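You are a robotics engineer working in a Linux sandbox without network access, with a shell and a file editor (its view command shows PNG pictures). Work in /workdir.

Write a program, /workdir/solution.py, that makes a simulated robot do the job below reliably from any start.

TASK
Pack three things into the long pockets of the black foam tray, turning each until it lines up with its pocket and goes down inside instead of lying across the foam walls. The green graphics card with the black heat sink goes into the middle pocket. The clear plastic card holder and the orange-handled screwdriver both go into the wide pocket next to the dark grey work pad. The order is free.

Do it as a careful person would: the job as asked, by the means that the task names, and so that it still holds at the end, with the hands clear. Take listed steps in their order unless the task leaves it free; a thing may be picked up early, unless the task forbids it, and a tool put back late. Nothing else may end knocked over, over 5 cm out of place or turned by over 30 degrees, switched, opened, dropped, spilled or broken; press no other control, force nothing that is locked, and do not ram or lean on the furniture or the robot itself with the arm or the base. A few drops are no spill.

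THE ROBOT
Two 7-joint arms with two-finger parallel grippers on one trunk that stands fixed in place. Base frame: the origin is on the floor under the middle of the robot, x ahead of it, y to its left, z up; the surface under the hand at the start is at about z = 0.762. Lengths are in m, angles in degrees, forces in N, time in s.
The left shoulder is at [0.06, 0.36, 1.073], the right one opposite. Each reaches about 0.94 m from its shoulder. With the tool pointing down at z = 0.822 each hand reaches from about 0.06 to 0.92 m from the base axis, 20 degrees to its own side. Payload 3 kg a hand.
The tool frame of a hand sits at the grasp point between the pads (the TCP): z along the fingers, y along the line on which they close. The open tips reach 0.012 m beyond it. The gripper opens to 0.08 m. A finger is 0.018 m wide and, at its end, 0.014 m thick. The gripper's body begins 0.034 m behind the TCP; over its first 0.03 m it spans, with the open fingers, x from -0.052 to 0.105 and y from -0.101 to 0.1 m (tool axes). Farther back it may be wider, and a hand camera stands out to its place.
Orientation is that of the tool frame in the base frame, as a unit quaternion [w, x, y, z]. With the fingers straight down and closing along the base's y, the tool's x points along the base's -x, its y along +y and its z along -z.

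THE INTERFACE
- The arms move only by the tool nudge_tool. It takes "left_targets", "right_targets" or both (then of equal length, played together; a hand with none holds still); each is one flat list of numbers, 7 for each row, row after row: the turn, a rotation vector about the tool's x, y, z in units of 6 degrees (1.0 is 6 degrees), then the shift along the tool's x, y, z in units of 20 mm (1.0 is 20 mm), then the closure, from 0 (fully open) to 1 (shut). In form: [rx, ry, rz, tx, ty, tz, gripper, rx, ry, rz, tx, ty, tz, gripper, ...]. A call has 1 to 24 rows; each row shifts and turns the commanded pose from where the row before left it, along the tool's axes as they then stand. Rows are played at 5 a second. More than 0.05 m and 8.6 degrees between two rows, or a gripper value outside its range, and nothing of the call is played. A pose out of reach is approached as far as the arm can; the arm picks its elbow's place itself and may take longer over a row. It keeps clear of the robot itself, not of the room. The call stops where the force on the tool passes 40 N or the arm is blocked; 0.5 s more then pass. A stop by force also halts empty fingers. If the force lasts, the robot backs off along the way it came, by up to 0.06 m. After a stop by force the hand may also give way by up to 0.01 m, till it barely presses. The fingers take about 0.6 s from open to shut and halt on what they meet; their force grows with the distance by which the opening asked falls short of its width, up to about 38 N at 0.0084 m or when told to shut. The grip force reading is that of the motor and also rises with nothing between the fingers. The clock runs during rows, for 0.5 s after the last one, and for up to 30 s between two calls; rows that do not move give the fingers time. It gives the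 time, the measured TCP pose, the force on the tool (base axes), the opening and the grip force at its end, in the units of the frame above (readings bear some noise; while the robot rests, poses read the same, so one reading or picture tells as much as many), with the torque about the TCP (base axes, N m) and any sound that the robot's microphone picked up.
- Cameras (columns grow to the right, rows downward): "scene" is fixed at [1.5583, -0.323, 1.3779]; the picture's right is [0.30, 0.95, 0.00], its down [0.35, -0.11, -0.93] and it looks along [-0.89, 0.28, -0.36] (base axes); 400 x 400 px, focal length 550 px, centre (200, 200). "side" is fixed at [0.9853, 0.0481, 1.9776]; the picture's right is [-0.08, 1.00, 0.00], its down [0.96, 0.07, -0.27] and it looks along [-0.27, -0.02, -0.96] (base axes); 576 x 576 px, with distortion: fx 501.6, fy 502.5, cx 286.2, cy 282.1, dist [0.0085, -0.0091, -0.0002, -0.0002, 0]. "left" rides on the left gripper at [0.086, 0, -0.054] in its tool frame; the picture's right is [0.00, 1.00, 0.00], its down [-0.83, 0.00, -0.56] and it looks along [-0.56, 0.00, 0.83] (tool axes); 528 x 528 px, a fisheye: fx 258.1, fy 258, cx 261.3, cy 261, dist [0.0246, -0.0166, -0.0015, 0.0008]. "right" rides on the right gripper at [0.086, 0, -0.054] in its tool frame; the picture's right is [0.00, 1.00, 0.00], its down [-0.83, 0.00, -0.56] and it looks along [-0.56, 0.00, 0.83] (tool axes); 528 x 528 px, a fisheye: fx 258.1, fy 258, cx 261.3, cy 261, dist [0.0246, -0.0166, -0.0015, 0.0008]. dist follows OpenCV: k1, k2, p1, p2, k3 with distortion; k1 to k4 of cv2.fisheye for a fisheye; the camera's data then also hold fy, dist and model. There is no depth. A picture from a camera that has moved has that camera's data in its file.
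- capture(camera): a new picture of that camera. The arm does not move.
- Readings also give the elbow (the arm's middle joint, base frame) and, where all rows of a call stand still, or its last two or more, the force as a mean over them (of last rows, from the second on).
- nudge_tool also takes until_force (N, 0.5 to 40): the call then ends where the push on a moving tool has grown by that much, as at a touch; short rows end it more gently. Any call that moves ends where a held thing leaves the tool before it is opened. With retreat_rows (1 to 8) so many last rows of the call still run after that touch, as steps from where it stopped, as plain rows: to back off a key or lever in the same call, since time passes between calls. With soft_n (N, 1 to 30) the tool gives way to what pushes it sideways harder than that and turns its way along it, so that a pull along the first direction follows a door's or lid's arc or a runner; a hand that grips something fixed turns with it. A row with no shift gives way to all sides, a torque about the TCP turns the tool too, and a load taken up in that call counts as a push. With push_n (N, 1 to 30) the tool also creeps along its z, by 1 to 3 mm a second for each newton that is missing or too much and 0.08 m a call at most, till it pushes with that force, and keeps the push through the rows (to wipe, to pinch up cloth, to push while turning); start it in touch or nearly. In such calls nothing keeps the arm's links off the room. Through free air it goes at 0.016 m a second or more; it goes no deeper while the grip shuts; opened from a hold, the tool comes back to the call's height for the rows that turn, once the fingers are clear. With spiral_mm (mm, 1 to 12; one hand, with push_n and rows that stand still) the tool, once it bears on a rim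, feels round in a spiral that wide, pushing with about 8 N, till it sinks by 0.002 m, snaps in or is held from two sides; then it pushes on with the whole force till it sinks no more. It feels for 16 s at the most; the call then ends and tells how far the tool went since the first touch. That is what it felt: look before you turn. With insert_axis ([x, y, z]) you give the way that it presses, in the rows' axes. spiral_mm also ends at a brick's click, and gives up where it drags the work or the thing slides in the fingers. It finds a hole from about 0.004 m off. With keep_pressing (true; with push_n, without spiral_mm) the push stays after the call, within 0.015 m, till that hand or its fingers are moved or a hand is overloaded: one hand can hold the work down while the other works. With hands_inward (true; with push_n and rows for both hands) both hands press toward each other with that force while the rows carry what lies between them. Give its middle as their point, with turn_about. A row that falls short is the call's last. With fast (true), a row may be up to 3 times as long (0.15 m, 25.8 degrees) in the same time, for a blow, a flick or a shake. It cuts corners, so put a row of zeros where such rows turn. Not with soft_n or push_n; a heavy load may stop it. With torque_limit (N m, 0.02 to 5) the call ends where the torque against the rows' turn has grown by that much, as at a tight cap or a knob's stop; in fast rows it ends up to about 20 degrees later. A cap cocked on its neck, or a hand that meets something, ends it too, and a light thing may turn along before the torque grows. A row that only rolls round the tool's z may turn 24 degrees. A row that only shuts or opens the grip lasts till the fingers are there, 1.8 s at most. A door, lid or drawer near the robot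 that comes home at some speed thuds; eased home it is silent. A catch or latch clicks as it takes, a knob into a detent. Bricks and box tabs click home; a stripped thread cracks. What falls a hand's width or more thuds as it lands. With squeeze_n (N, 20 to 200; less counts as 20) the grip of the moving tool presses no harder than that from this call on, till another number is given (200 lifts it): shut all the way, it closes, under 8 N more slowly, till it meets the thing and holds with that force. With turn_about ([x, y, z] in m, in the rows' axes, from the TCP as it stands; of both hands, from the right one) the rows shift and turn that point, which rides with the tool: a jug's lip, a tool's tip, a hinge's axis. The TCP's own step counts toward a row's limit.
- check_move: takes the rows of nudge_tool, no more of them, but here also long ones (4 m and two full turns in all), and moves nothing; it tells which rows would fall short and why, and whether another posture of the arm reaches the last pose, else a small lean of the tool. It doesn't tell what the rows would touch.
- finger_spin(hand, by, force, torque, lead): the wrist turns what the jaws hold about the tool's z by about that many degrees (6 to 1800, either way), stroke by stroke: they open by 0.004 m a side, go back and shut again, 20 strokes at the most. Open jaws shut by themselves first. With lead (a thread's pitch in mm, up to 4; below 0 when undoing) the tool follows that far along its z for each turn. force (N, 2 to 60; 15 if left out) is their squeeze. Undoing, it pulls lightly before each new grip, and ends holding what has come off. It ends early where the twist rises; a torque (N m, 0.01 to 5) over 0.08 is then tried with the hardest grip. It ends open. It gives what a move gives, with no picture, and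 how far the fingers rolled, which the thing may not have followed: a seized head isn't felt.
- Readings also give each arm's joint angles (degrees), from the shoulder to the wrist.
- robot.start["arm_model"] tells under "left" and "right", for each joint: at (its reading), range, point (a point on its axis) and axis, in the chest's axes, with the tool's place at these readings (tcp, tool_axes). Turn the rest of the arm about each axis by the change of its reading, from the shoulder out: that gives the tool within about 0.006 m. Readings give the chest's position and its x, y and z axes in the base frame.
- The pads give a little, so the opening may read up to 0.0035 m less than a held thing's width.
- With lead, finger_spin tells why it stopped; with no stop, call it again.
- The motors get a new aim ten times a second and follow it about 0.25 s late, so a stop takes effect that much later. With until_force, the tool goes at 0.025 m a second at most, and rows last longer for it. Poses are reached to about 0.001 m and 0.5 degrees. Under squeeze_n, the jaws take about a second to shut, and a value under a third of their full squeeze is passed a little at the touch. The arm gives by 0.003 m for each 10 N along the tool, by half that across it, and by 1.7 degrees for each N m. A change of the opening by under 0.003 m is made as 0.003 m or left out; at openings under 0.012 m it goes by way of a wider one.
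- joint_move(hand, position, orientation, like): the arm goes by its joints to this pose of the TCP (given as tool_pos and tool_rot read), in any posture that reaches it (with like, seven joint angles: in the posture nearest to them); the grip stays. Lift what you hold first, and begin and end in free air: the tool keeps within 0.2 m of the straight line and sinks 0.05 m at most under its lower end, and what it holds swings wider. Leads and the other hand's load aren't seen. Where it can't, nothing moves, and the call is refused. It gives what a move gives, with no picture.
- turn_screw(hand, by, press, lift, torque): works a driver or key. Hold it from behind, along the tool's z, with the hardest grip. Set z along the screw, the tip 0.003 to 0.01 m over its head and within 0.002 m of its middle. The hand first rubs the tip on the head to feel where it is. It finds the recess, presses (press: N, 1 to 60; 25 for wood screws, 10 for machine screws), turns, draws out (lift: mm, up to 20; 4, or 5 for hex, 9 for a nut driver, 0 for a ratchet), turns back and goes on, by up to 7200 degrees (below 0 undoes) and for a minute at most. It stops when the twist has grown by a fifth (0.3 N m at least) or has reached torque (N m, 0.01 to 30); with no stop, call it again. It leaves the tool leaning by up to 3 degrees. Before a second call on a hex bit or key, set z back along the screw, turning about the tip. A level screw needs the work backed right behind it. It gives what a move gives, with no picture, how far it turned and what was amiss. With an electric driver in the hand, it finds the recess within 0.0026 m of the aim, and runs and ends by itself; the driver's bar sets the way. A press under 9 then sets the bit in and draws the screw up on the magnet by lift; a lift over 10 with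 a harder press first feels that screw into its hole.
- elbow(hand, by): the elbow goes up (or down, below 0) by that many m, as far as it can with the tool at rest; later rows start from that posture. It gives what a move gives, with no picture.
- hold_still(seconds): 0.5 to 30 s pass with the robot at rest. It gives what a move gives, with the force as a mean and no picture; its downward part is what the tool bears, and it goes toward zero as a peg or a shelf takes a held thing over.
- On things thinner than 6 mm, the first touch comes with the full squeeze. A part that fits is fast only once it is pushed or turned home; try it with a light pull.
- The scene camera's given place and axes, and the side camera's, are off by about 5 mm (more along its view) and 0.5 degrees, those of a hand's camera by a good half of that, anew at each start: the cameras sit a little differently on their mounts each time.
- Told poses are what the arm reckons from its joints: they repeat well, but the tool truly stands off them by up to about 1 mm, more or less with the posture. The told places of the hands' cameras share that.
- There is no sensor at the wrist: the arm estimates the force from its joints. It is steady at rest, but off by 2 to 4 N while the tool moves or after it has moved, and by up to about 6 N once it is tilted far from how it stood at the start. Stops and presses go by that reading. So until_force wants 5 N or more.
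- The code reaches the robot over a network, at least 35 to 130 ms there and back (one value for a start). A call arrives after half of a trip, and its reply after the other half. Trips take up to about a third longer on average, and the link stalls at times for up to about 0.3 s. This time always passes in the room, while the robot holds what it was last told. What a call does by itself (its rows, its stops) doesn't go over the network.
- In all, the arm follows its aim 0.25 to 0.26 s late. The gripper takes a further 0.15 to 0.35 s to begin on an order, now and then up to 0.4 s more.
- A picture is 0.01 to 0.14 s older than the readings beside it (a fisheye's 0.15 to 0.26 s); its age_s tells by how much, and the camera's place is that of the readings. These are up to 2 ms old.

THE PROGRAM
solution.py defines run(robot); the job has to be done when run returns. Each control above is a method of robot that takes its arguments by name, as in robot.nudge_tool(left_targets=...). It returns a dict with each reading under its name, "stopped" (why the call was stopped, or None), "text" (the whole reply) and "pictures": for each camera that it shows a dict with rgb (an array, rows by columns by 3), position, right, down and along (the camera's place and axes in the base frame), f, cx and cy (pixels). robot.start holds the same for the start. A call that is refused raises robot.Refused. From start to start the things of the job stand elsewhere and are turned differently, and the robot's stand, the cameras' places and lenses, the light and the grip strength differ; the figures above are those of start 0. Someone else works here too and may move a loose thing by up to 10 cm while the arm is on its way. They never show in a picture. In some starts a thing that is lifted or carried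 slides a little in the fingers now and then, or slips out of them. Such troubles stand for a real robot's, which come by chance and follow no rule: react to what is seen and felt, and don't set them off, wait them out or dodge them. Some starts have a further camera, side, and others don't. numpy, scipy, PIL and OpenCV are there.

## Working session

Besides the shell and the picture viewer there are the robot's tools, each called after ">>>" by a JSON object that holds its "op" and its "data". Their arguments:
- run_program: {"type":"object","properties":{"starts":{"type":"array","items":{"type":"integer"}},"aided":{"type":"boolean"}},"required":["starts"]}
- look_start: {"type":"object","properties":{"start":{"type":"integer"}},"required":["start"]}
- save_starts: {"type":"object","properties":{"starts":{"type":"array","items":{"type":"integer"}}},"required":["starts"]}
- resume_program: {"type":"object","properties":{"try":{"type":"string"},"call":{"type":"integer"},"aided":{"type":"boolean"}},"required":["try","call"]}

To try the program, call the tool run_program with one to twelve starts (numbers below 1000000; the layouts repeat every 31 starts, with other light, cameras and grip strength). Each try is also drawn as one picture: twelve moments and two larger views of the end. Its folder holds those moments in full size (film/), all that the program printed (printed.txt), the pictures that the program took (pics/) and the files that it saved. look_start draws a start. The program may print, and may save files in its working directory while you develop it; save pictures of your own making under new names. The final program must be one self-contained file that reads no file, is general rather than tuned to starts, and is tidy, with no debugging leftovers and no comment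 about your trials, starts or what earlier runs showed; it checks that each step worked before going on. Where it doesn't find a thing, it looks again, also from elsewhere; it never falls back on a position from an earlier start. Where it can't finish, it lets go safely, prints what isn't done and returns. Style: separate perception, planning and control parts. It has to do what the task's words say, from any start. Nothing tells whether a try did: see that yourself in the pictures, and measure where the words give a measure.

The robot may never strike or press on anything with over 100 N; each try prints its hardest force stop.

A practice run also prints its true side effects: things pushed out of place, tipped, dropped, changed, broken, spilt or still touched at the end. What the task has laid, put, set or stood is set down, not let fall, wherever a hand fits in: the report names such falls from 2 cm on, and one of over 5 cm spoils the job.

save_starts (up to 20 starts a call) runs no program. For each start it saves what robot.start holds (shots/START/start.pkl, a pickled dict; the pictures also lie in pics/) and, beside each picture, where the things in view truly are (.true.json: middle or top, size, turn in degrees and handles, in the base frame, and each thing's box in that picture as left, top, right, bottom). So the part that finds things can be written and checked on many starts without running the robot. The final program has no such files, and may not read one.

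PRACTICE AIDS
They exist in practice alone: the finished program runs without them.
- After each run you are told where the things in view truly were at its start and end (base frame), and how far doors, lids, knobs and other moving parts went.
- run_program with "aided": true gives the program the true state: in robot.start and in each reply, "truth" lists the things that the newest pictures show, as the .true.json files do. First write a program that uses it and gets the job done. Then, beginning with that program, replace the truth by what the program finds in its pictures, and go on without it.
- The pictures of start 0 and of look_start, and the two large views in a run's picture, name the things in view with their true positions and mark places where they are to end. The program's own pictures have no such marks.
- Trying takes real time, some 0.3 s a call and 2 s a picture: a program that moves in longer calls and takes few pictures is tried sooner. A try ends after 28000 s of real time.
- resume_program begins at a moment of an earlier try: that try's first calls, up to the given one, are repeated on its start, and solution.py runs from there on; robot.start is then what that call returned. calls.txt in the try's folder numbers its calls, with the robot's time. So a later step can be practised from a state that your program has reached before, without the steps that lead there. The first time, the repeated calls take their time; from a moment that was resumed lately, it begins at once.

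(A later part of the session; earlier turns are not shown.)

```bash
cd /workdir && ls && wc -l src/*.py && cat build.sh && cat src/a_head.py src/b_shapes.py
```

```text
build.sh
dev
pics
runs
shots
solution.py
src
src_bak3
src_bak4
src_bak5
start0
   92 src/a_head.py
  354 src/b_shapes.py
  296 src/c_perc.py
  384 src/d_plan.py
  446 src/e_ctrl.py
 1572 total
#!/bin/sh
cd /workdir; cat src/*.py > solution.py; [ "$1" = dev ] && sed "s/^#CONFIG/$2/" dev/footer.py >> solution.py; python -c "import solution" && wc -l solution.py
"""Pack the graphics card, the card holder and the screwdriver into the foam tray.

Parts: shapes (what the things measure), perception (outline matching in the hand cameras),
planning (reach, clearance, grasps, placements) and control (moves, checks, retries).

Poses are 4 x 4 matrices, in m. Once the tray is found, all is reckoned in the tray frame: its
origin lies on the floor under the middle of the wide pocket's bench-side end, x runs along the
pockets, y points toward the work pad and z up.
"""
import contextlib
import copy
import functools
import itertools
from dataclasses import dataclass, replace

import cv2
import numpy as np
from scipy.spatial import cKDTree
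from scipy.spatial.transform import Rotation

RANDOM = np.random.default_rng(0)


# ======================================================================================
# Poses
# ======================================================================================

def shift(x=0.0, y=0.0, z=0.0):
    pose = np.eye(4)
    pose[:3, 3] = x, y, z
    return pose


def turn(axes, degrees):
    rotations = Rotation.from_euler(axes, degrees, degrees=True).as_matrix()
    return compose(rotations, np.zeros(rotations.shape[:-1]))


def compose(rotations, positions):
    poses = np.zeros(np.shape(positions)[:-1] + (4, 4))
    poses[..., :3, :3], poses[..., :3, 3], poses[..., 3, 3] = rotations, positions, 1.0
    return poses


def apply(poses, points):
    """The points (k, 3) as each of the poses (..., 4, 4) carries them: (..., k, 3)."""
    return points @ np.swapaxes(poses[..., :3, :3], -1, -2) + poses[..., None, :3, 3]


def rotation_between(a, b):
    """Rotation vector, in the outer frame, that turns the poses a into the poses b."""
    return Rotation.from_matrix(b[..., :3, :3] @ np.swapaxes(a[..., :3, :3], -1, -2)).as_rotvec()


def degrees_between(a, b):
    return np.degrees(np.linalg.norm(rotation_between(a, b), axis=-1))


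def distance_between(a, b):
    return np.linalg.norm(a[..., :3, 3] - b[..., :3, 3], axis=-1)


def heading(pose):
    """Direction of the pose's x axis seen from above, in degrees."""
    return np.degrees(np.arctan2(pose[..., 1, 0], pose[..., 0, 0]))


def tilt(poses):
    """By how many degrees tools point away from straight down."""
    return np.degrees(np.arccos(np.clip(-poses[..., 2, 2], -1, 1)))


def blend(a, b, shares):
    """Poses on the straight way from a to b."""
    shares = np.reshape(shares, (-1, 1))
    return compose(Rotation.from_rotvec(shares * rotation_between(a, b)).as_matrix() @ a[..., :3, :3],
                   a[..., :3, 3] + shares * (b - a)[..., :3, 3])


def raised(poses, by):
    poses = np.array(poses)
    poses[..., 2, 3] += by
    return poses


def wrapped(angle):
    return (angle + np.pi) % (2 * np.pi) - np.pi


inverse = np.linalg.inv
ABOUT = turn("z", 180)
DOWN = turn("y", 180)  # fingers straight down, camera on the -x side


# ======================================================================================
# Shapes
# ======================================================================================

BENCH_TOP, POCKET_FLOOR, FOAM_TOP, PAD_TOP = 0.762, 0.777, 0.8556, 0.8575
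POCKET_LENGTH = 0.537
WIDE_POCKET, MIDDLE_POCKET = (-0.0485, 0.0485), (-0.196, -0.090)
BENCH = (-0.342, -0.063), (-0.129, 0.95)
WORK_AREA = (-0.4, 0.6), (-0.35, 0.9)

# The work station as blocks (x span, y span, top, turn); later ones replace earlier ones.
STATION = [((-0.063, 0.7), (-0.9, 1.2), 0.765, 0),  # conveyor
           (*BENCH, BENCH_TOP, 0),
           ((-0.045, 0.58), (-0.32, 0.65), POCKET_FLOOR, 0),  # pallet
           ((-0.03, 0.565), (-0.307, 0.106), FOAM_TOP, 0),
           ((0.0, POCKET_LENGTH), WIDE_POCKET, POCKET_FLOOR, 0),
           ((0.0, POCKET_LENGTH), MIDDLE_POCKET, POCKET_FLOOR, 0),
           ((-0.033, 0.58), (0.095, 0.635), PAD_TOP, 0),  # work pad, with room for its rim
           ((0.0, 0.6), (0.635, 1.2), 0.9, 0),  # parts bins
           ((0.085, 0.5), (0.167, 0.55), 1.04, 3),  # computer case
           ((0.015, 0.375), (-0.30, -0.257), 0.98, 0),  # its side panel, which leans outward
           ((0.015, 0.375), (-0.30, -0.269), 1.095, 0)]

OPEN = 0.08
CAMERA_PLACE, CAMERA_AXIS = np.array([0.086, 0.0, -0.054]), np.array([-0.562, 0.0, 0.827])
# Blocks of the gripper in the tool frame: its body, a bracket and the camera.
HAND_BLOCKS = [((-0.016, 0.016), (-0.098, 0.098), (-0.040, -0.034)),
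               ((-0.020, 0.020), (-0.102, 0.102), (-0.115, -0.040)),
               ((-0.052, -0.020), (-0.018, 0.018), (-0.082, -0.045)),
               ((0.070, 0.105), (-0.016, 0.016), (-0.085, -0.050))]
# Sections of a finger: z, and how far its inner and outer sides lie outside the opening.
FINGER = np.array([(0.012, 0.0, 0.0145), (-0.005, 0.0, 0.015), (-0.022, 0.016, 0.026), (-0.035, 0.008, 0.026)])


def steps(span, spacing):
    return np.linspace(*span, 1 + int(np.ceil(abs(span[1] - span[0]) / spacing)))


def block(xs, ys, zs, spacing, faces=False):
    """Points on the edges of a block, or all over its faces."""
    points = np.array(list(itertools.product(*(steps(span, spacing) for span in (xs, ys, zs)))))
    at_ends = np.isclose(points[:, :, None], np.array([xs, ys, zs])).any(2).sum(1)
    return points[at_ends >= (1 if faces else 2)]


def finger_sections(width):
    """Corners of the fingers' sections: (finger, section, corner, 3)."""
    return np.array([[[(x, side * (width / 2 + y), z) for x in (-0.009, 0.009) for y in ys]
                      for z, *ys in FINGER] for side in (-1, 1)])


HAND_BODY = np.vstack([block(*spans, 0.01) for spans in HAND_BLOCKS[:1] + HAND_BLOCKS[2:]]
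                      + [block(*HAND_BLOCKS[1], 0.015)])


def finger_points(width):
    """The corners of the fingers' sections, and points all along their outer edges."""
    zs = np.linspace(FINGER[0, 0], FINGER[2, 0], 14)
    outer = width / 2 + np.interp(-zs, -FINGER[:, 0], FINGER[:, 2])
    return np.vstack([finger_sections(width).reshape(-1, 3)]
                     + [np.c_[np.full(len(zs), x), side * outer, zs] for x in (-0.009, 0.009) for side in (-1, 1)])


def hand_points(width):
    return np.vstack([HAND_BODY, finger_points(width)])


# Cues are made of the logarithms of red, green and blue, so that steps in them do not depend on
# the camera's brightness or colour cast. A step of 1 is a clear edge.
CUES = {"pale": lambda r, g, b: np.minimum(r, b + 0.1) / 0.12,
        "dark": lambda r, g, b: -g / 0.3,
        "green": lambda r, g, b: (g - 0.8 * r - 0.2 * b) / 0.15,
        "foam": lambda r, g, b: (r - 0.5 * g) / 0.15,
        "gold": lambda r, g, b: (r - b) / 0.5,
        "blue": lambda r, g, b: (b - 0.4 * r - 0.6 * g) / 0.3,
        "orange": lambda r, g, b: np.clip(np.minimum(r - g - 0.15, g - b) / 0.15, 0, 3),
        "any": lambda r, g, b: (r + 3 * g + b) / 1.0}


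class Outline:
    """Points on the edges that a thing shows, each with its outward direction and its cue."""

    def __init__(self, spacing, share_needed=0.85):
        self.spacing, self.share_needed = spacing, share_needed
        self.points, self.normals, self.flanks = np.zeros((3, 0, 3), np.float32)
        self.depths, self.cues = np.zeros(0, np.float32), np.zeros(0, int)

    def line(self, cue, a, b, normal, depth=1.0, flanks=(0, 0)):
        """An edge from a to b; the cue is higher for as far as `depth` inside it.

        flanks: how far the side face reaches up and down from a and from b."""
        count = max(1, round(np.linalg.norm(np.subtract(b, a)) / self.spacing))
        along = (np.arange(count)[:, None] + 0.5) / count
        self.points = np.float32([*self.points, *(a + along * np.subtract(b, a))])
        self.normals = np.float32([*self.normals] + [np.divide(normal, np.linalg.norm(normal))] * count)
        self.flanks = np.float32([*self.flanks, *(np.interp(along, (0, 1), flanks) * (0, 0, 1))])
        self.depths = np.float32([*self.depths] + [depth] * count)
        self.cues = np.append(self.cues, [list(CUES).index(cue)] * count)
        return self

    def box(self, cue, xs, ys, z, depth=None, hole=False, flank=0.0):
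        """The four edges of a level rectangle."""
        sign = -1 if hole else 1
        depth = min(np.ptp(xs), np.ptp(ys)) / 2 if depth is None else depth
        for end, side in enumerate((-sign, sign)):
            self.line(cue, (xs[end], ys[0], z), (xs[end], ys[1], z), (side, 0, 0), depth, (flank, flank))
            self.line(cue, (xs[0], ys[end], z), (xs[1], ys[end], z), (0, side, 0), depth, (flank, flank))
        return self

    def as_seen(self, poses, chosen):
        """For poses in a camera's frame: the poses, the chosen points, their normals and their weights."""
        return poses, self.points[chosen], self.normals[chosen], 1.0


class RoundOutline(Outline):
    """That of a thing which is round about its x axis: it turns to face the camera."""

    def as_seen(self, poses, chosen):
        axis, ray = poses[:, :3, 0], poses[:, :3, 3]
        side = np.cross(axis, ray) * np.where((axis * ray).sum(1, keepdims=True) < 0, -1, 1)
        across = np.linalg.norm(side, axis=1, keepdims=True) + 1e-9
        poses[:, :3, 1], poses[:, :3, 2] = side / across, np.cross(axis, side / across)
        weights = np.minimum(1, 1.8 * across / np.linalg.norm(ray, axis=1, keepdims=True))
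        return poses, self.points[chosen], self.normals[chosen], weights


class ThickOutline(Outline):
    """That of a thing with upright side faces: of each it shows the upper or the lower edge."""

    def as_seen(self, poses, chosen):
        points, normals = self.points[chosen], self.normals[chosen]
        eyes = -(poses[:, None, :3, 3] @ poses[:, :3, :3])[:, 0]
        out, up = eyes @ normals.T - (points * normals).sum(1), eyes[:, 2:] - points[:, 2]
        upper, across = -np.sign(out * up), np.hypot(out, up) + 1e-9
        normals = normals * (abs(up) / across)[..., None]
        normals[..., 2] = upper * abs(out) / across
        weights = np.minimum(1, 1.3 * across / np.linalg.norm(eyes, axis=1, keepdims=True))
        return poses, points + upper[..., None] * self.flanks[chosen], normals, weights


def fingers_outline():
    """The open fingers, as their own camera sees them."""
    outline = Outline(0.002, share_needed=0).line("any", (0.0164, -0.025, -0.0341), (0.0164, 0.025, -0.0341), (0, 0, 1))
    for s in (-1, 1):
        for cue, a, b, normal, depth in (
                ("dark", (0.009, 0.05, 0.0105), (0.009, 0.05, -0.0045), (0, 1, 0), 0.004),
                ("dark", (0.007, 0.05, -0.0052), (-0.008, 0.0495, -0.0052), (0, 1, -1), 0.004),
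                ("any", (0.009, 0.0553, 0.0105), (0.009, 0.0553, -0.0045), (0, 1, 0), 0.002),
                ("any", (0.009, 0.041, 0.0105), (0.009, 0.055, 0.0105), (0, 0, 1), 1),
                ("any", (0.0105, 0.056, -0.0065), (0.0105, 0.0664, -0.022), (0, 0.83, 0.56), 1),
                ("any", (0.0105, 0.0664, -0.023), (0.0105, 0.0664, -0.032), (0, 1, 0), 1),
                ("any", (-0.0105, 0.0495, -0.006), (-0.0105, 0.057, -0.019), (0, -0.83, -0.56), 1)):
            a, b, normal = np.multiply([a, b, normal], (1, s, 1))
            outline.line(cue, a + (-0.0016, 0, 0.0009), b + (-0.0016, 0, 0.0009), normal, depth)
    return outline


def rims_outline(xs):
    """A stretch of the long rims of both pockets."""
    outline = Outline(0.004)
    for y, inward in zip(WIDE_POCKET + MIDDLE_POCKET, itertools.cycle((1, -1))):
        outline.line("foam", (xs[0], y, FOAM_TOP), (xs[1], y, FOAM_TOP), (0, inward, 0), 0.02)
    return outline


def tray_outline():
    outline = Outline(0.015, share_needed=0)
    for ys in (WIDE_POCKET, MIDDLE_POCKET):
        outline.box("foam", (0, POCKET_LENGTH), ys, FOAM_TOP, depth=0.02, hole=True)
        outline.line("foam", (0, ys[0], FOAM_TOP), (0, ys[1], FOAM_TOP), (1, 0, 0), 0.015)
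    outline.line("foam", (-0.03, -0.26, FOAM_TOP), (-0.03, 0.05, FOAM_TOP), (-1, 0, 0), 0.015)
    outline.line("foam", (0, -0.245, FOAM_TOP), (0.15, -0.245, FOAM_TOP), (0, -1, 0), 0.02)
    outline.line("green", (-0.03, 0.12, PAD_TOP), (-0.03, 0.4, PAD_TOP), (1, 0, 0), 0.003)
    return outline.line("green", (0, 0.11, PAD_TOP), (0.4, 0.11, PAD_TOP), (0, 1, 0), 0.008)


@dataclass(eq=False)
class Grasp:
    pose: np.ndarray  # of the tool, in the thing's frame
    squared: np.ndarray  # the same once the closing fingers have centred the thing and turned it square
    width: float
    opening: float
    cost: float


def grasp_at(place, lean, width, opening, cost, roll=0, skew=0, aside=0.0, rise=0.0):
    """A grasp from above that closes along the place's y axis and leans about that axis."""
    tool = shift(z=rise) @ turn("y", lean) @ DOWN
    askew = shift(y=aside) @ turn("z", skew) @ turn("x", roll)
    return Grasp(place @ askew @ tool, place @ tool, width, opening, cost)


@dataclass(eq=False)
class Thing:
    """A thing of the job. Its x axis runs along its length."""
    name: str
    pocket: tuple
    outline: Outline
    skin: np.ndarray  # points all over it
    middle: np.ndarray  # of its mass
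    rests: list  # its poses on a level surface at z = 0, the usual one first, then upside down
    grasps: list
    sure_score: float  # from which a fit is believed where the thing was not expected
    blind_side: float = 0.0  # cost of having the camera toward its +x end or, below 0, its -x end
    swing: float = 0.0  # by how many degrees it may be let turn between the pads

    def __post_init__(self):
        self.skin = self.skin[np.argsort(self.skin[:, 0])]
        self.points, self.corners = self.thinned(0.011), self.thinned(0.035)
        self.rests = [shift(z=-apply(rest, self.skin)[:, 2].min()) @ rest for rest in self.rests]
        self.grasps = [grasp for grasp in self.grasps if self.clears_hand(grasp)]
        self.grasps = [replace(grasp, pose=grasp.pose @ about, squared=grasp.squared @ about,
                               cost=grasp.cost + max(0, self.blind_side * np.sign((grasp.squared @ about)[0, 0])))
                       for grasp in self.grasps for about in (np.eye(4), ABOUT)]

    @property
    def is_round(self):
        return isinstance(self.outline, RoundOutline)

    def thinned(self, spacing):
        """Its outermost points, and others at about the given spacing."""
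        outermost = (self.skin @ np.array(list(itertools.product((-1, -0.1, 0.1, 1), repeat=3))).T).argmax(0)
        others = np.unique(np.round(self.skin / spacing), axis=0, return_index=True)[1]
        return self.skin[np.union1d(outermost, others)]

    def rest_for(self, held):
        """The flat rest in which the thing is best laid down when it is held at this pose in the tool."""
        return min(range(len(self.rests[:2])), key=lambda number: tilt(self.rests[number] @ inverse(held)))

    def clears_hand(self, grasp):
        points = apply(inverse(grasp.pose), self.skin)
        return not any(((points > low - 0.002) & (points < high + 0.002)).all(1).any()
                       for low, high in np.transpose(HAND_BLOCKS, (0, 2, 1)))


def graphics_card():
    sink = (-0.014, 0.060), (-0.026, 0.020)
    outline = Outline(0.005).box("dark", *sink, 0.013)
    outline.box("gold", (-0.030, 0.050), (-0.042, -0.034), 0.002)
    outline.box("blue", (-0.076, -0.062), (-0.0205, 0.0075), 0.013)
    outline.line("any", (-0.075, 0.027, 0.002), (0.078, 0.027, 0.002), (0, 1, 0), 0.003)
    outline.line("any", (0.078, -0.034, 0.002), (0.078, 0.027, 0.002), (1, 0, 0), 0.003)
    outline.line("any", (-0.075, -0.034, 0.002), (-0.032, -0.034, 0.002), (0, -1, 0))
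    outline.line("pale", (-0.0775, -0.0425, 0.015), (-0.0775, 0.0425, 0.015), (-1, 0, 0), 0)
    skin = np.vstack([block(*spans, 0.003, faces=True) for spans in (
        ((-0.078, 0.078), (-0.034, 0.027), (0, 0.003)), ((-0.03, 0.05), (-0.042, -0.034), (0, 0.003)),
        (*sink, (0.003, 0.014)), ((-0.079, -0.077), (-0.0425, 0.0425), (0, 0.015)))])
    grasps = [grasp_at(shift(x, -0.003, 0.0172 + abs(lean) * 1e-4), lean, 0.046, 0.062,
                       abs(x - 0.025) / 0.05 + (lean / 20) ** 2 + abs(roll) / 5, roll)
              for x in (0.005, 0.025, 0.045) for lean in range(-32, 33, 8) for roll in (-6, 0, 6)]
    return Thing("graphics card", MIDDLE_POCKET, outline, skin, np.array([0.005, -0.003, 0.006]),
                 [np.eye(4)], grasps, 0.48, blind_side=1.0)


def card_holder():
    """A plate with a rim, and a V-shaped spring strip that stands out over one side."""
    plate, strip = ((-0.0685, 0.0685), (-0.012, 0.0355)), (-0.0392, -0.019)
    tip, ends = (-0.038, 0.044), ((0.033, 0.031), (0.033, 0.005))
    outline = Outline(0.005).box("pale", *plate, 0.0095, depth=0.0007)
    outline.line("pale", (0.031, -0.012, 0.0095), (0.031, 0.0355, 0.0095), (1, 0, 0), 0)
    outline.line("pale", (strip[0], *tip), (strip[1], *tip), (0, -1, 0))
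    for xs in ((-0.0535, -0.04), (0.04, 0.0535)):
        outline.box("pale", xs, (-0.002, 0.0255), 0.002, hole=True)
    for (x, side), end in itertools.product(zip(strip, (-1, 1)), ends):
        outline.line("pale", (x, *tip), (x, *end), (side, 0, 0), 0.01)
    skin = np.vstack([block(*plate, (0, 0.01), 0.003, faces=True)]
                     + [np.linspace((x, *tip), (x, *end), 25) for x in steps(strip, 0.003) for end in ends])
    upturned, on_edge = turn("YX", (13, -170)), turn("x", -93)
    by_strip, by_plate, over = (0.02, 0.045), (0.0475, 0.068), turn("x", 180)
    ways = [(shift(-0.029, -0.008, 0.035) @ turn("z", 90), range(-56, 41, 8), by_strip, 0.0),
            (shift(0.012, 0.012, 0.015), range(-40, 41, 8), by_plate, 0.4),
            (shift(0.0, 0.012, 0.002) @ over, range(-40, 41, 8), by_plate, 0.4),
            (shift(-0.029, -0.018, 0.036) @ turn("ZY", (90, -90)), range(-32, 33, 16), by_strip, 1.0),
            (shift(-0.029, -0.026, 0.0305) @ turn("ZY", (90, -165)), range(-8, 33, 8), (0.02, 0.038), 2.0)]
    for end, side in itertools.product((-1, 1), (np.eye(4), over)):
        ways.append((shift(0.055 * end, 0.012, 0.005) @ side @ turn("y", 40 * end), (-25, 0, 25), by_plate, 4.0))
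    grasps = [grasp_at(place, lean, *jaws, cost + (lean / 25) ** 2 + (roll / 5.5) ** 2, roll)
              for place, leans, jaws, cost in ways for lean in leans for roll in (-13, -6, 0, 6, 13)]
    return Thing("card holder", WIDE_POCKET, outline, skin, np.array([0.0, 0.01, 0.008]),
                 [np.eye(4), upturned, on_edge], grasps, 0.6)


def screwdriver():
    """Its origin is the middle of the handle, its x axis points to the tip."""
    profile = ((-0.055, 0.0115), (-0.053, 0.0135), (-0.043, 0.0158), (-0.015, 0.016), (0.005, 0.015),
               (0.023, 0.0128), (0.043, 0.0135), (0.053, 0.0135), (0.054, 0.003), (0.187, 0.003))
    outline = RoundOutline(0.004)
    for s in (-1, 1):
        for (x0, r0), (x1, r1) in zip(profile[1:5], profile[2:6]):
            outline.line("orange", (x0, s * r0, 0), (x1, s * r1, 0), (0, s, 0), 0.006)
        outline.line("orange", (0.043, s * 0.0135, 0), (0.052, s * 0.0135, 0), (0, s, 0), 0.01)
        outline.line("orange", (-0.055, s * 0.011, -0.006), (-0.055, 0, -0.0125), (-1, 0, -0.5), 0.01)
        outline.line("orange", (0.053, s * 0.011, 0.007), (0.053, 0, 0.013), (1, 0, 0.5), 0.004)
        outline.line("orange", (0.042, s * 0.01, -0.007), (0.042, 0, -0.0125), (-1, 0, 0), 0.004)
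    for x, s in zip((0.06, 0.085, 0.11, 0.135, 0.16), itertools.cycle((-1, 1))):
        outline.line("any", (x, s * 0.003, 0), (x + 0.016, s * 0.003, 0), (0, s, 0), 0.003)
    xs = steps((-0.055, 0.187), 0.003)
    skin = np.array([(x, r * np.cos(a), r * np.sin(a)) for x, r in zip(xs, np.interp(xs, *zip(*profile)))
                     for a in np.radians(np.arange(0, 360, 30 if r > 0.005 else 90))])
    grasps = [grasp_at(shift(x), -lean, 0.031, opening,
                       cost + tightness + (lean / 45) ** 2 + (skew / 9) ** 2 + (roll / 8) ** 2,
                       roll, skew, aside, rise=0.003 + 0.0004 * abs(roll))
              for x, cost in ((-0.042, 3.0), (-0.037, 1.2), (-0.032, 0.5), (-0.012, 0.0))
              for lean in (0, 15, 30, 38, 45, 52) for skew in (-8, 0, 4, 8, 12) for roll in (-13, -8, 0, 4, 8, 13)
              for opening, aside, tightness in ((0.06, 0.0, 0.0), (0.043, 0.0, 0.85), (0.043, -0.003, 3.0))]
    return Thing("screwdriver", WIDE_POCKET, outline, skin, np.array([0.015, 0.0, 0.0]), [turn("y", 2.5)],
                 grasps, 0.55, blind_side=-8.0, swing=40.0)


MARGINS = np.array([-0.003, 0.001, 0.002, 0.003, 0.005, 0.008, 0.016])
SHRUNK, TIGHT, WIDENED, ROOMY = 0, 1, 4, 5  # indices of margins


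class Terrain:
    """A height map of the station and of things on it, widened sideways by each of the margins."""
    CELL, CORNER, SIZE = 0.001, np.array([-0.42, -0.42]), (1050, 1400)

    def __init__(self, things=()):
        heights, piled = np.zeros((2, *self.SIZE), np.float32)
        for xs, ys, top, yaw in STATION:
            corners = apply(turn("z", yaw), np.array([(x, y, 0) for x in xs for y in ys]))[[0, 1, 3, 2]]
            cells = (corners[:, :2] - self.CORNER) / self.CELL - 0.5
            cv2.fillConvexPoly(heights, (16 * cells[:, ::-1]).round().astype(np.int32), top, shift=4)
        for thing, pose in things:
            points = apply(pose, thing.skin)
            np.maximum.at(piled.ravel(), self.cells(points), points[:, 2])
        heights = np.maximum(heights, cv2.dilate(piled, np.ones((4, 4), np.uint8)))
        self.layers = np.stack([(cv2.dilate if margin > 0 else cv2.erode)(
            heights, np.ones((2 * round(abs(margin) / self.CELL) + 1,) * 2, np.uint8)).ravel() for margin in MARGINS])

    def cells(self, points):
        rows, columns = (np.clip(((points[..., i] - self.CORNER[i]) / self.CELL).astype(np.int32),
                                 0, self.SIZE[i] - 1) for i in range(2))
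        return rows * self.SIZE[1] + columns

    def above(self, points, margin):
        """How high each point lies over the terrain."""
        return points[..., 2] - self.layers[margin][self.cells(points)]

    def lay(self, thing, poses):
        """The poses, raised or lowered till the thing just touches the terrain."""
        return raised(poses, -self.above(apply(poses, thing.points), SHRUNK).min(-1))

    def gaps(self, points):
        """How far sets of points (..., k, 3) can sink, for each margin from TIGHT on."""
        cells, heights = self.cells(points), np.float32(points[..., 2])
        return np.stack([(heights - layer[cells]).min(-1) for layer in self.layers[TIGHT:]], -1)

    def hides(self, eyes, points, margin=SHRUNK):
        """Whether the terrain hides each of the points (k, 3) from each of the eyes (n, 3)."""
        shares = np.linspace(0.02, 0.9, 45)[:, None, None, None]
        return (self.above(points + shares * (eyes[:, None] - points), margin) < 0).any(0)
```

```bash
cd /workdir && cat src/c_perc.py
```

```text
# ======================================================================================
# Perception
# ======================================================================================

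class View:
    """One picture of a fisheye hand camera, with the camera's and the tool's poses."""

    def __init__(self, picture, camera, tool, width):
        self.picture, self.camera, self.tool, self.width = picture, camera, tool, width
        logs = np.log(picture["rgb"].astype(np.float32) + 8.0).transpose(2, 0, 1)
        self.cues, self.blurred = [cue(*logs) for cue in CUES.values()], {}
        rows, columns = logs.shape[1:]
        self.clear = np.zeros((rows, columns), np.uint8)
        cv2.circle(self.clear, (round(picture["cx"]), round(picture["cy"])), int(0.535 * columns), 1, -1)
        self.clear[[0, -1]] = 0

    def mask(self, points):
        """Leave out what a solid with these corners (tool frame) hides."""
        pixels = self.pixels(apply(inverse(self.camera) @ self.tool, points))
        hull = cv2.convexHull(pixels.round().astype(np.int32))
        cv2.fillConvexPoly(self.clear, hull, 0)
        cv2.polylines(self.clear, [hull], True, 0, 9)
        self.blurred.clear()

    def mask_held(self, points):
        """Leave out what a long thing with these points (tool frame, in order along it) hides."""
        for part in np.array_split(points, 10):
            self.mask(part)

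    def mask_hand(self):
        """Leave out what the gripper hides."""
        rim = np.array([(0.019, y, -0.035) for y in np.linspace(-0.12, 0.12, 25)])
        rows, columns = self.clear.shape
        body = np.vstack([self.pixels(apply(inverse(self.camera) @ self.tool, rim)),
                          [(2 * columns, rows), (-columns, rows)]])
        cv2.fillPoly(self.clear, [body.round().astype(np.int32)], 0)
        self.clear = cv2.erode(self.clear, np.ones((9, 9), np.uint8))
        for sections in finger_sections(self.width):
            for part in np.hstack([sections[1:], sections[:-1]]):
                self.mask(part)
        return self

    def pixels(self, points):
        """Pixels of points given in the camera's frame."""
        x, y, z = (points[..., i].astype(np.float32) for i in range(3))
        radius = np.sqrt(x * x + y * y) + np.float32(1e-9)
        angle = np.arctan2(radius, z)
        k1, k2, k3, k4 = (float(k) for k in self.picture["dist"])
        a2 = np.minimum(angle * angle, 2.0)
        gain = angle * (1 + a2 * (k1 + a2 * (k2 + a2 * (k3 + a2 * k4)))) / radius
        return np.stack([float(self.picture["f"]) * gain * x + float(self.picture["cx"]),
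                         float(self.picture["fy"]) * gain * y + float(self.picture["cy"])], -1)

    def sample(self, points, cues, blur):
        """Values of the cues at points (n, k, 3) of the camera's frame; NaN where hidden."""
        blur = 2.0 ** (np.round(2 * np.log2(np.clip(blur, 0.7, 8.0))) / 2)
        if blur not in self.blurred:
            self.blurred[blur] = np.vstack([np.where(self.clear, cv2.GaussianBlur(cue, (0, 0), blur), np.nan)
                                            for cue in self.cues])
        pixels, rows = self.pixels(points), len(self.clear)
        pixels[..., 1] = np.clip(pixels[..., 1], 0, rows - 1) + rows * cues
        return cv2.remap(self.blurred[blur], pixels, None, cv2.INTER_LINEAR, borderValue=np.nan)

    def commands(self, points, terrain):
        """Which of the points are in plain view: in the picture, unhidden, near and seen from above."""
        eye = self.camera[:3, 3]
        ranges = np.linalg.norm(eye - points, axis=1)
        plain = (ranges < 0.75) & (eye[2] - points[:, 2] > 0.45 * ranges)
        if plain.any():
            plain[plain] = (np.isfinite(self.sample(apply(inverse(self.camera), points[plain])[:, None], 0, 1.0)[:, 0])
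                            & ~terrain.hides(eye[None], points[plain])[0])
        return plain

    def responses(self, outline, poses, scale, every=1):
        """How well each edge point shows (-1 to 1, NaN if hidden) for each pose, at a scale in m."""
        chosen = slice(None, None, every)
        seen, points, normals, weights = outline.as_seen(np.float32(inverse(self.camera) @ poses), chosen)
        distance = np.linalg.norm(apply(seen, outline.points.mean(0, keepdims=True)), axis=-1).mean()
        scale, cues, blur = np.float32(scale), outline.cues[chosen], 0.5 * scale * self.picture["f"] / distance
        inside, outside = points - np.minimum(scale, outline.depths[chosen, None]) * normals, points + scale * normals
        step = self.sample(apply(seen, inside), cues, blur) - self.sample(apply(seen, outside), cues, blur)
        step = step / np.sqrt(1 + step * step)
        return weights * np.where(cues == list(CUES).index("any"), 1.4 * np.abs(step) - 0.4, step)


def match(outline, views, poses, scale, every=1):
    """Score of each pose: the mean response of the edge points, with hidden ones counting little."""
    scores = []
    for part in np.array_split(poses, 1 + len(poses) // 4000):
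        responses = np.hstack([view.responses(outline, part, scale, every) for view in views])
        shown = np.isfinite(responses).sum(1)
        total = responses.shape[1]
        scores.append(np.nansum(responses, 1) / np.maximum(0.75 * shown + 0.25 * total, outline.share_needed * total / len(views)))
    return np.concatenate(scores)


def refine(outline, views, pose, spread, scales, settle=None, count=120):
    """Improve a pose by the cross-entropy method; gives the pose and its score.

    spread: how far it may be off along x, y, z (m) and about them (degrees); zeros stay fixed.
    settle: gives for trial poses those that are possible instead, and how unlikely they are."""
    spread = np.r_[spread[:3], np.radians(spread[3:])]
    mean, cover = np.zeros(6), np.eye(6)

    def tried(trials):
        moves = trials * spread
        poses = compose(Rotation.from_rotvec(moves[:, 3:]).as_matrix() @ pose[:3, :3], pose[:3, 3] + moves[:, :3])
        poses, doubts = settle(poses, moves[:, 2]) if settle else (poses, 0.0)
        return poses, doubts + 0.001 * (trials ** 2).sum(1)

    for scale in np.repeat(scales, 4):
        trials = mean + RANDOM.standard_normal((count, 6)) @ np.linalg.cholesky(cover).T
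        poses, doubts = tried(trials)
        best = trials[np.argsort(doubts - match(outline, views, poses, scale))[:count // 8]]
        cover = 0.3 * cover + 0.7 * (best - mean).T @ (best - mean) / len(best) + 1e-5 * np.eye(6)
        mean = best.mean(0)
    poses, _ = tried(np.array([mean, best[0]]))
    scores = match(outline, views, poses, scales[-1])
    return poses[scores.argmax()], scores.max()


def sweep(outline, views, poses, scale, keep):
    """The best few of many poses, no two of them alike."""
    for every in (5, 1):
        scores = match(outline, views, poses, scale, every)
        poses = poses[np.argsort(-scores)[:max(300, len(poses) // 20)]]
    found = []
    while len(poses) and len(found) < keep:
        found.append(poses[0])
        poses = poses[(distance_between(poses[0], poses) > 2 * scale) | (degrees_between(poses[0], poses) > 25)]
    return found


def grid(xs, ys, spacing, z=0.0):
    return np.array(list(itertools.product(steps(xs, spacing), steps(ys, spacing), [z])))


def pose_grid(places, attitudes, yaws):
    """Each of the attitudes, turned by each of the yaws, at each of the places (n, 3)."""
    turned = np.float32([turn("z", yaw) @ attitude for attitude in attitudes for yaw in yaws])
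    poses = np.repeat(turned[None], len(places), 0)
    poses[..., :3, 3] += places[:, None]
    return poses.reshape(-1, 4, 4)


def scales_for(views, point, coarsest):
    """Scales from the coarsest down to the finest that the views resolve at that point."""
    finest = 1.8 * min(np.linalg.norm(view.camera[:3, 3] - point) / view.picture["f"] for view in views)
    return np.geomspace(max(coarsest, finest), max(finest, 0.001), 4)


def find_mount(picture, told_mount):
    """Where a hand's camera sits on the tool, from how it sees its open fingers."""
    view = View(picture, told_mount, np.eye(4), OPEN)
    fingers, score = refine(fingers_outline(), [view], np.eye(4), (0.003, 0.003, 0.003, 0, 0, 0),
                            (0.003, 0.002, 0.001, 0.0006))
    return inverse(fingers) @ told_mount if score > 0.3 else told_mount


def find_tray(views):
    """The tray's pose anywhere in front of the robot, or None."""
    poses = pose_grid(grid((0.35, 1.0), (-0.5, 0.4), 0.015), [np.eye(4)], np.arange(-90, 91, 3))
    fits = [refine(TRAY, views, pose, (0.008, 0.008, 0, 0, 0, 1.5), (0.008, 0.004, 0.002))
            for pose in sweep(TRAY, views, poses, 0.011, 8)]
    pose, score = max(fits, key=lambda fit: fit[1])
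    return pose if score > TRAY_SEEN else None


def tray_offset(view):
    """Where a close view shows the tray, which is known to some millimetres; or None."""
    pose, score = refine(TRAY, [view], np.eye(4), (0.006, 0.006, 0, 0, 0, 0.6), (0.009, 0.0033, 0.0012))
    return pose if score > TRAY_SEEN else None


def rims_offset(view):
    """How far aside a view from just above a pocket shows its rims to lie; 0 if it does not tell."""
    eye = view.camera[:3, 3]
    rims = rims_outline(np.clip(eye[0] + np.array([-0.12, 0.12]), 0.005, POCKET_LENGTH))
    offsets = steps((-0.007, 0.007), 0.00025)
    responses = view.responses(rims, compose(np.eye(3), offsets[:, None] * (0, 1, 0)), 0.0012)
    shown = np.isfinite(responses).all(0)
    if shown.sum() < 12:
        return 0.0
    scores = np.average(responses[:, shown], 1, 1 / ((rims.points[shown] - eye) ** 2).sum(1) ** 2)
    return np.average(offsets, weights=np.maximum(0, scores - 0.8 * scores.max())) if scores.max() > TRAY_SEEN else 0.0


def find_clutter(view):
    """Points of the pockets' floors on which something lies: those that show dark or not green."""
    def cue_at(points, cue):
        return view.sample(apply(inverse(view.camera), points)[None], list(CUES).index(cue), 0.7)[0]

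    floor = np.vstack([grid((0.007, POCKET_LENGTH - 0.007), (low + 0.007, high - 0.007), 0.003, POCKET_FLOOR)
                       for low, high in (WIDE_POCKET, MIDDLE_POCKET)])
    floor = floor[~BARE_STATION.hides(view.camera[None, :3, 3], floor + (0, 0, 0.002), WIDENED)[0]]
    foam = grid((0.0, 0.3), (MIDDLE_POCKET[1] + 0.01, WIDE_POCKET[0] - 0.01), 0.01, FOAM_TOP)
    darkness = cue_at(floor, "dark")
    return floor[(cue_at(floor, "green") < np.nanmedian(cue_at(foam, "green")) + 0.7)
                 | (darkness > np.nanmedian(darkness) + 1.7)]


def without_roll(pose, up):
    """The pose of a round thing, turned about its x axis till its z axis is nearest to `up`."""
    _, y, z = up @ pose[:3, :3]
    return pose @ turn("x", np.degrees(np.arctan2(-y, z)))


def fit_lying(thing, views, terrain, pose, tilt_spread=0.0, reach=0.006):
    """Fit a thing that lies on the terrain near the given pose; gives its pose and score."""
    def settle(poses, offsets):
        poses = raised(terrain.lay(thing, poses), abs(offsets))
        heights = apply(poses, thing.middle[None])[:, 0, 2]
        return poses, 4 * np.minimum(heights - heights.min(), 0.03)

    spread = (reach, reach, tilt_spread / 4000, tilt_spread, tilt_spread, 5)
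    pose, score = refine(thing.outline, views, pose, spread, scales_for(views, pose[:3, 3], 0.7 * reach), settle)
    return without_roll(pose, np.array([0, 0, 1])) if thing.is_round else pose, score


def level(thing, pose):
    """The resting pose that is nearest to the given one."""
    rest = max(thing.rests, key=lambda rest: rest[2, :3] @ pose[2, :3])
    return compose(turn("z", heading(pose @ inverse(rest)))[:3, :3] @ rest[:3, :3], pose[:3, 3])


def best_fit(thing, views, terrain, guesses):
    """The best fit from some guesses; the thing lies level and upright unless else fits clearly better."""
    def merit(fit):
        poses = np.array([fit[0], terrain.lay(thing, level(thing, fit[0]))])
        height, level_height = apply(poses, thing.middle[None])[:, 0, 2]
        return fit[1] - 0.05 * (fit[0][2, 2] < 0.5) - np.clip(8 * (height - level_height), 0, 0.2)

    if not guesses:
        return None, 0.0
    fits = sorted((fit_lying(thing, views, terrain, level(thing, guess)) for guess in guesses), key=merit, reverse=True)
    starts = [pose for pose, _ in fits[:2]] + [guess for guess in guesses if degrees_between(guess, level(thing, guess)) > 5]
    slanted = max((fit_lying(thing, views, terrain, pose, 9) for pose in starts), key=merit)
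    return slanted if merit(slanted) > merit(fits[0]) + 0.06 else fits[0]


def guess_lying(thing, views, terrain, xs, ys, slants):
    """Search a stretch of the terrain for a thing; gives the likeliest poses, roughly.

    It is tried at a slant only where that brings it lower than lying level."""
    places = grid(np.clip(xs, *WORK_AREA[0]), np.clip(ys, *WORK_AREA[1]), 0.008)
    places[:, 2] = -terrain.above(places, SHRUNK)
    places = places[(places[:, 2] > BENCH_TOP - 0.01) & (places[:, 2] < PAD_TOP + 0.01)]
    places = places[np.any([view.commands(places + (0, 0, 0.02), terrain) for view in views], 0)]
    if not len(places):
        return []
    guesses = []
    for rest in thing.rests:
        likely, level_heights = [], None
        for slant in slants:
            poses = pose_grid(places, [turn("YX", slant) @ shift(*-apply(rest, thing.middle[None])[0]) @ rest],
                              np.arange(0, 360, 9))
            for part in np.array_split(poses, 1 + len(poses) // 10000):
                part[:, 2, 3] -= terrain.above(apply(part, np.float32(thing.corners)), SHRUNK).min(1)
            heights = apply(poses, np.float32(thing.middle[None]))[:, 0, 2]
            level_heights = heights if level_heights is None else level_heights
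            likely.append(poses[heights <= level_heights])
        guesses += sweep(thing.outline, views, np.vstack(likely), 0.005, 6 if rest is thing.rests[0] else 3)
    return [pose.astype(float) for pose in guesses]


def fit_held(thing, view, held, slide=0.003, degrees=5):
    """Fit a thing between the fingers near the pose `held` (tool frame); gives that pose and its score.

    It can slide along the pads and turn between them, but hardly in any other way."""
    in_tool = copy.copy(view)
    in_tool.camera = inverse(view.tool) @ view.camera

    def about_pads(poses, _):
        turns = compose(poses[:, :3, :3] @ held[:3, :3].T, poses[:, :3, 3] - held[:3, 3])
        return turns @ held, 0.0

    skew = degrees / 2 if thing.is_round else 0.0
    pose, score = refine(thing.outline, [in_tool], held, (slide, 0.0004, slide, skew, degrees, skew),
                         scales_for([in_tool], held[:3, 3], 1.3 * slide), about_pads)
    return without_roll(pose, held[:3, 2]) if thing.is_round else pose, score


def is_packed(thing, pose):
    """Whether all of the thing lies inside its pocket, under the foam's top."""
    points = apply(pose, thing.points)
    low, high = (0, thing.pocket[0], 0), (POCKET_LENGTH, thing.pocket[1], FOAM_TOP - 0.008)
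    return bool(((points > np.subtract(low, 0.008)) & (points < np.add(high, 0.008))).all())


TRAY, BARE_STATION = tray_outline(), Terrain()
TRAY_SEEN, HELD_SEEN = 0.35, 0.2  # scores from which a fit is believed
BENEFIT_OF_DOUBT = 0.15  # by so much a thing may score less where it is expected
LEVEL = [(0, 0)]
SLANTS = LEVEL + [(pitch, roll) for pitch in (-55, -35, -17, 0, 17, 35, 55) for roll in (-30, 0, 30) if pitch or roll]
```

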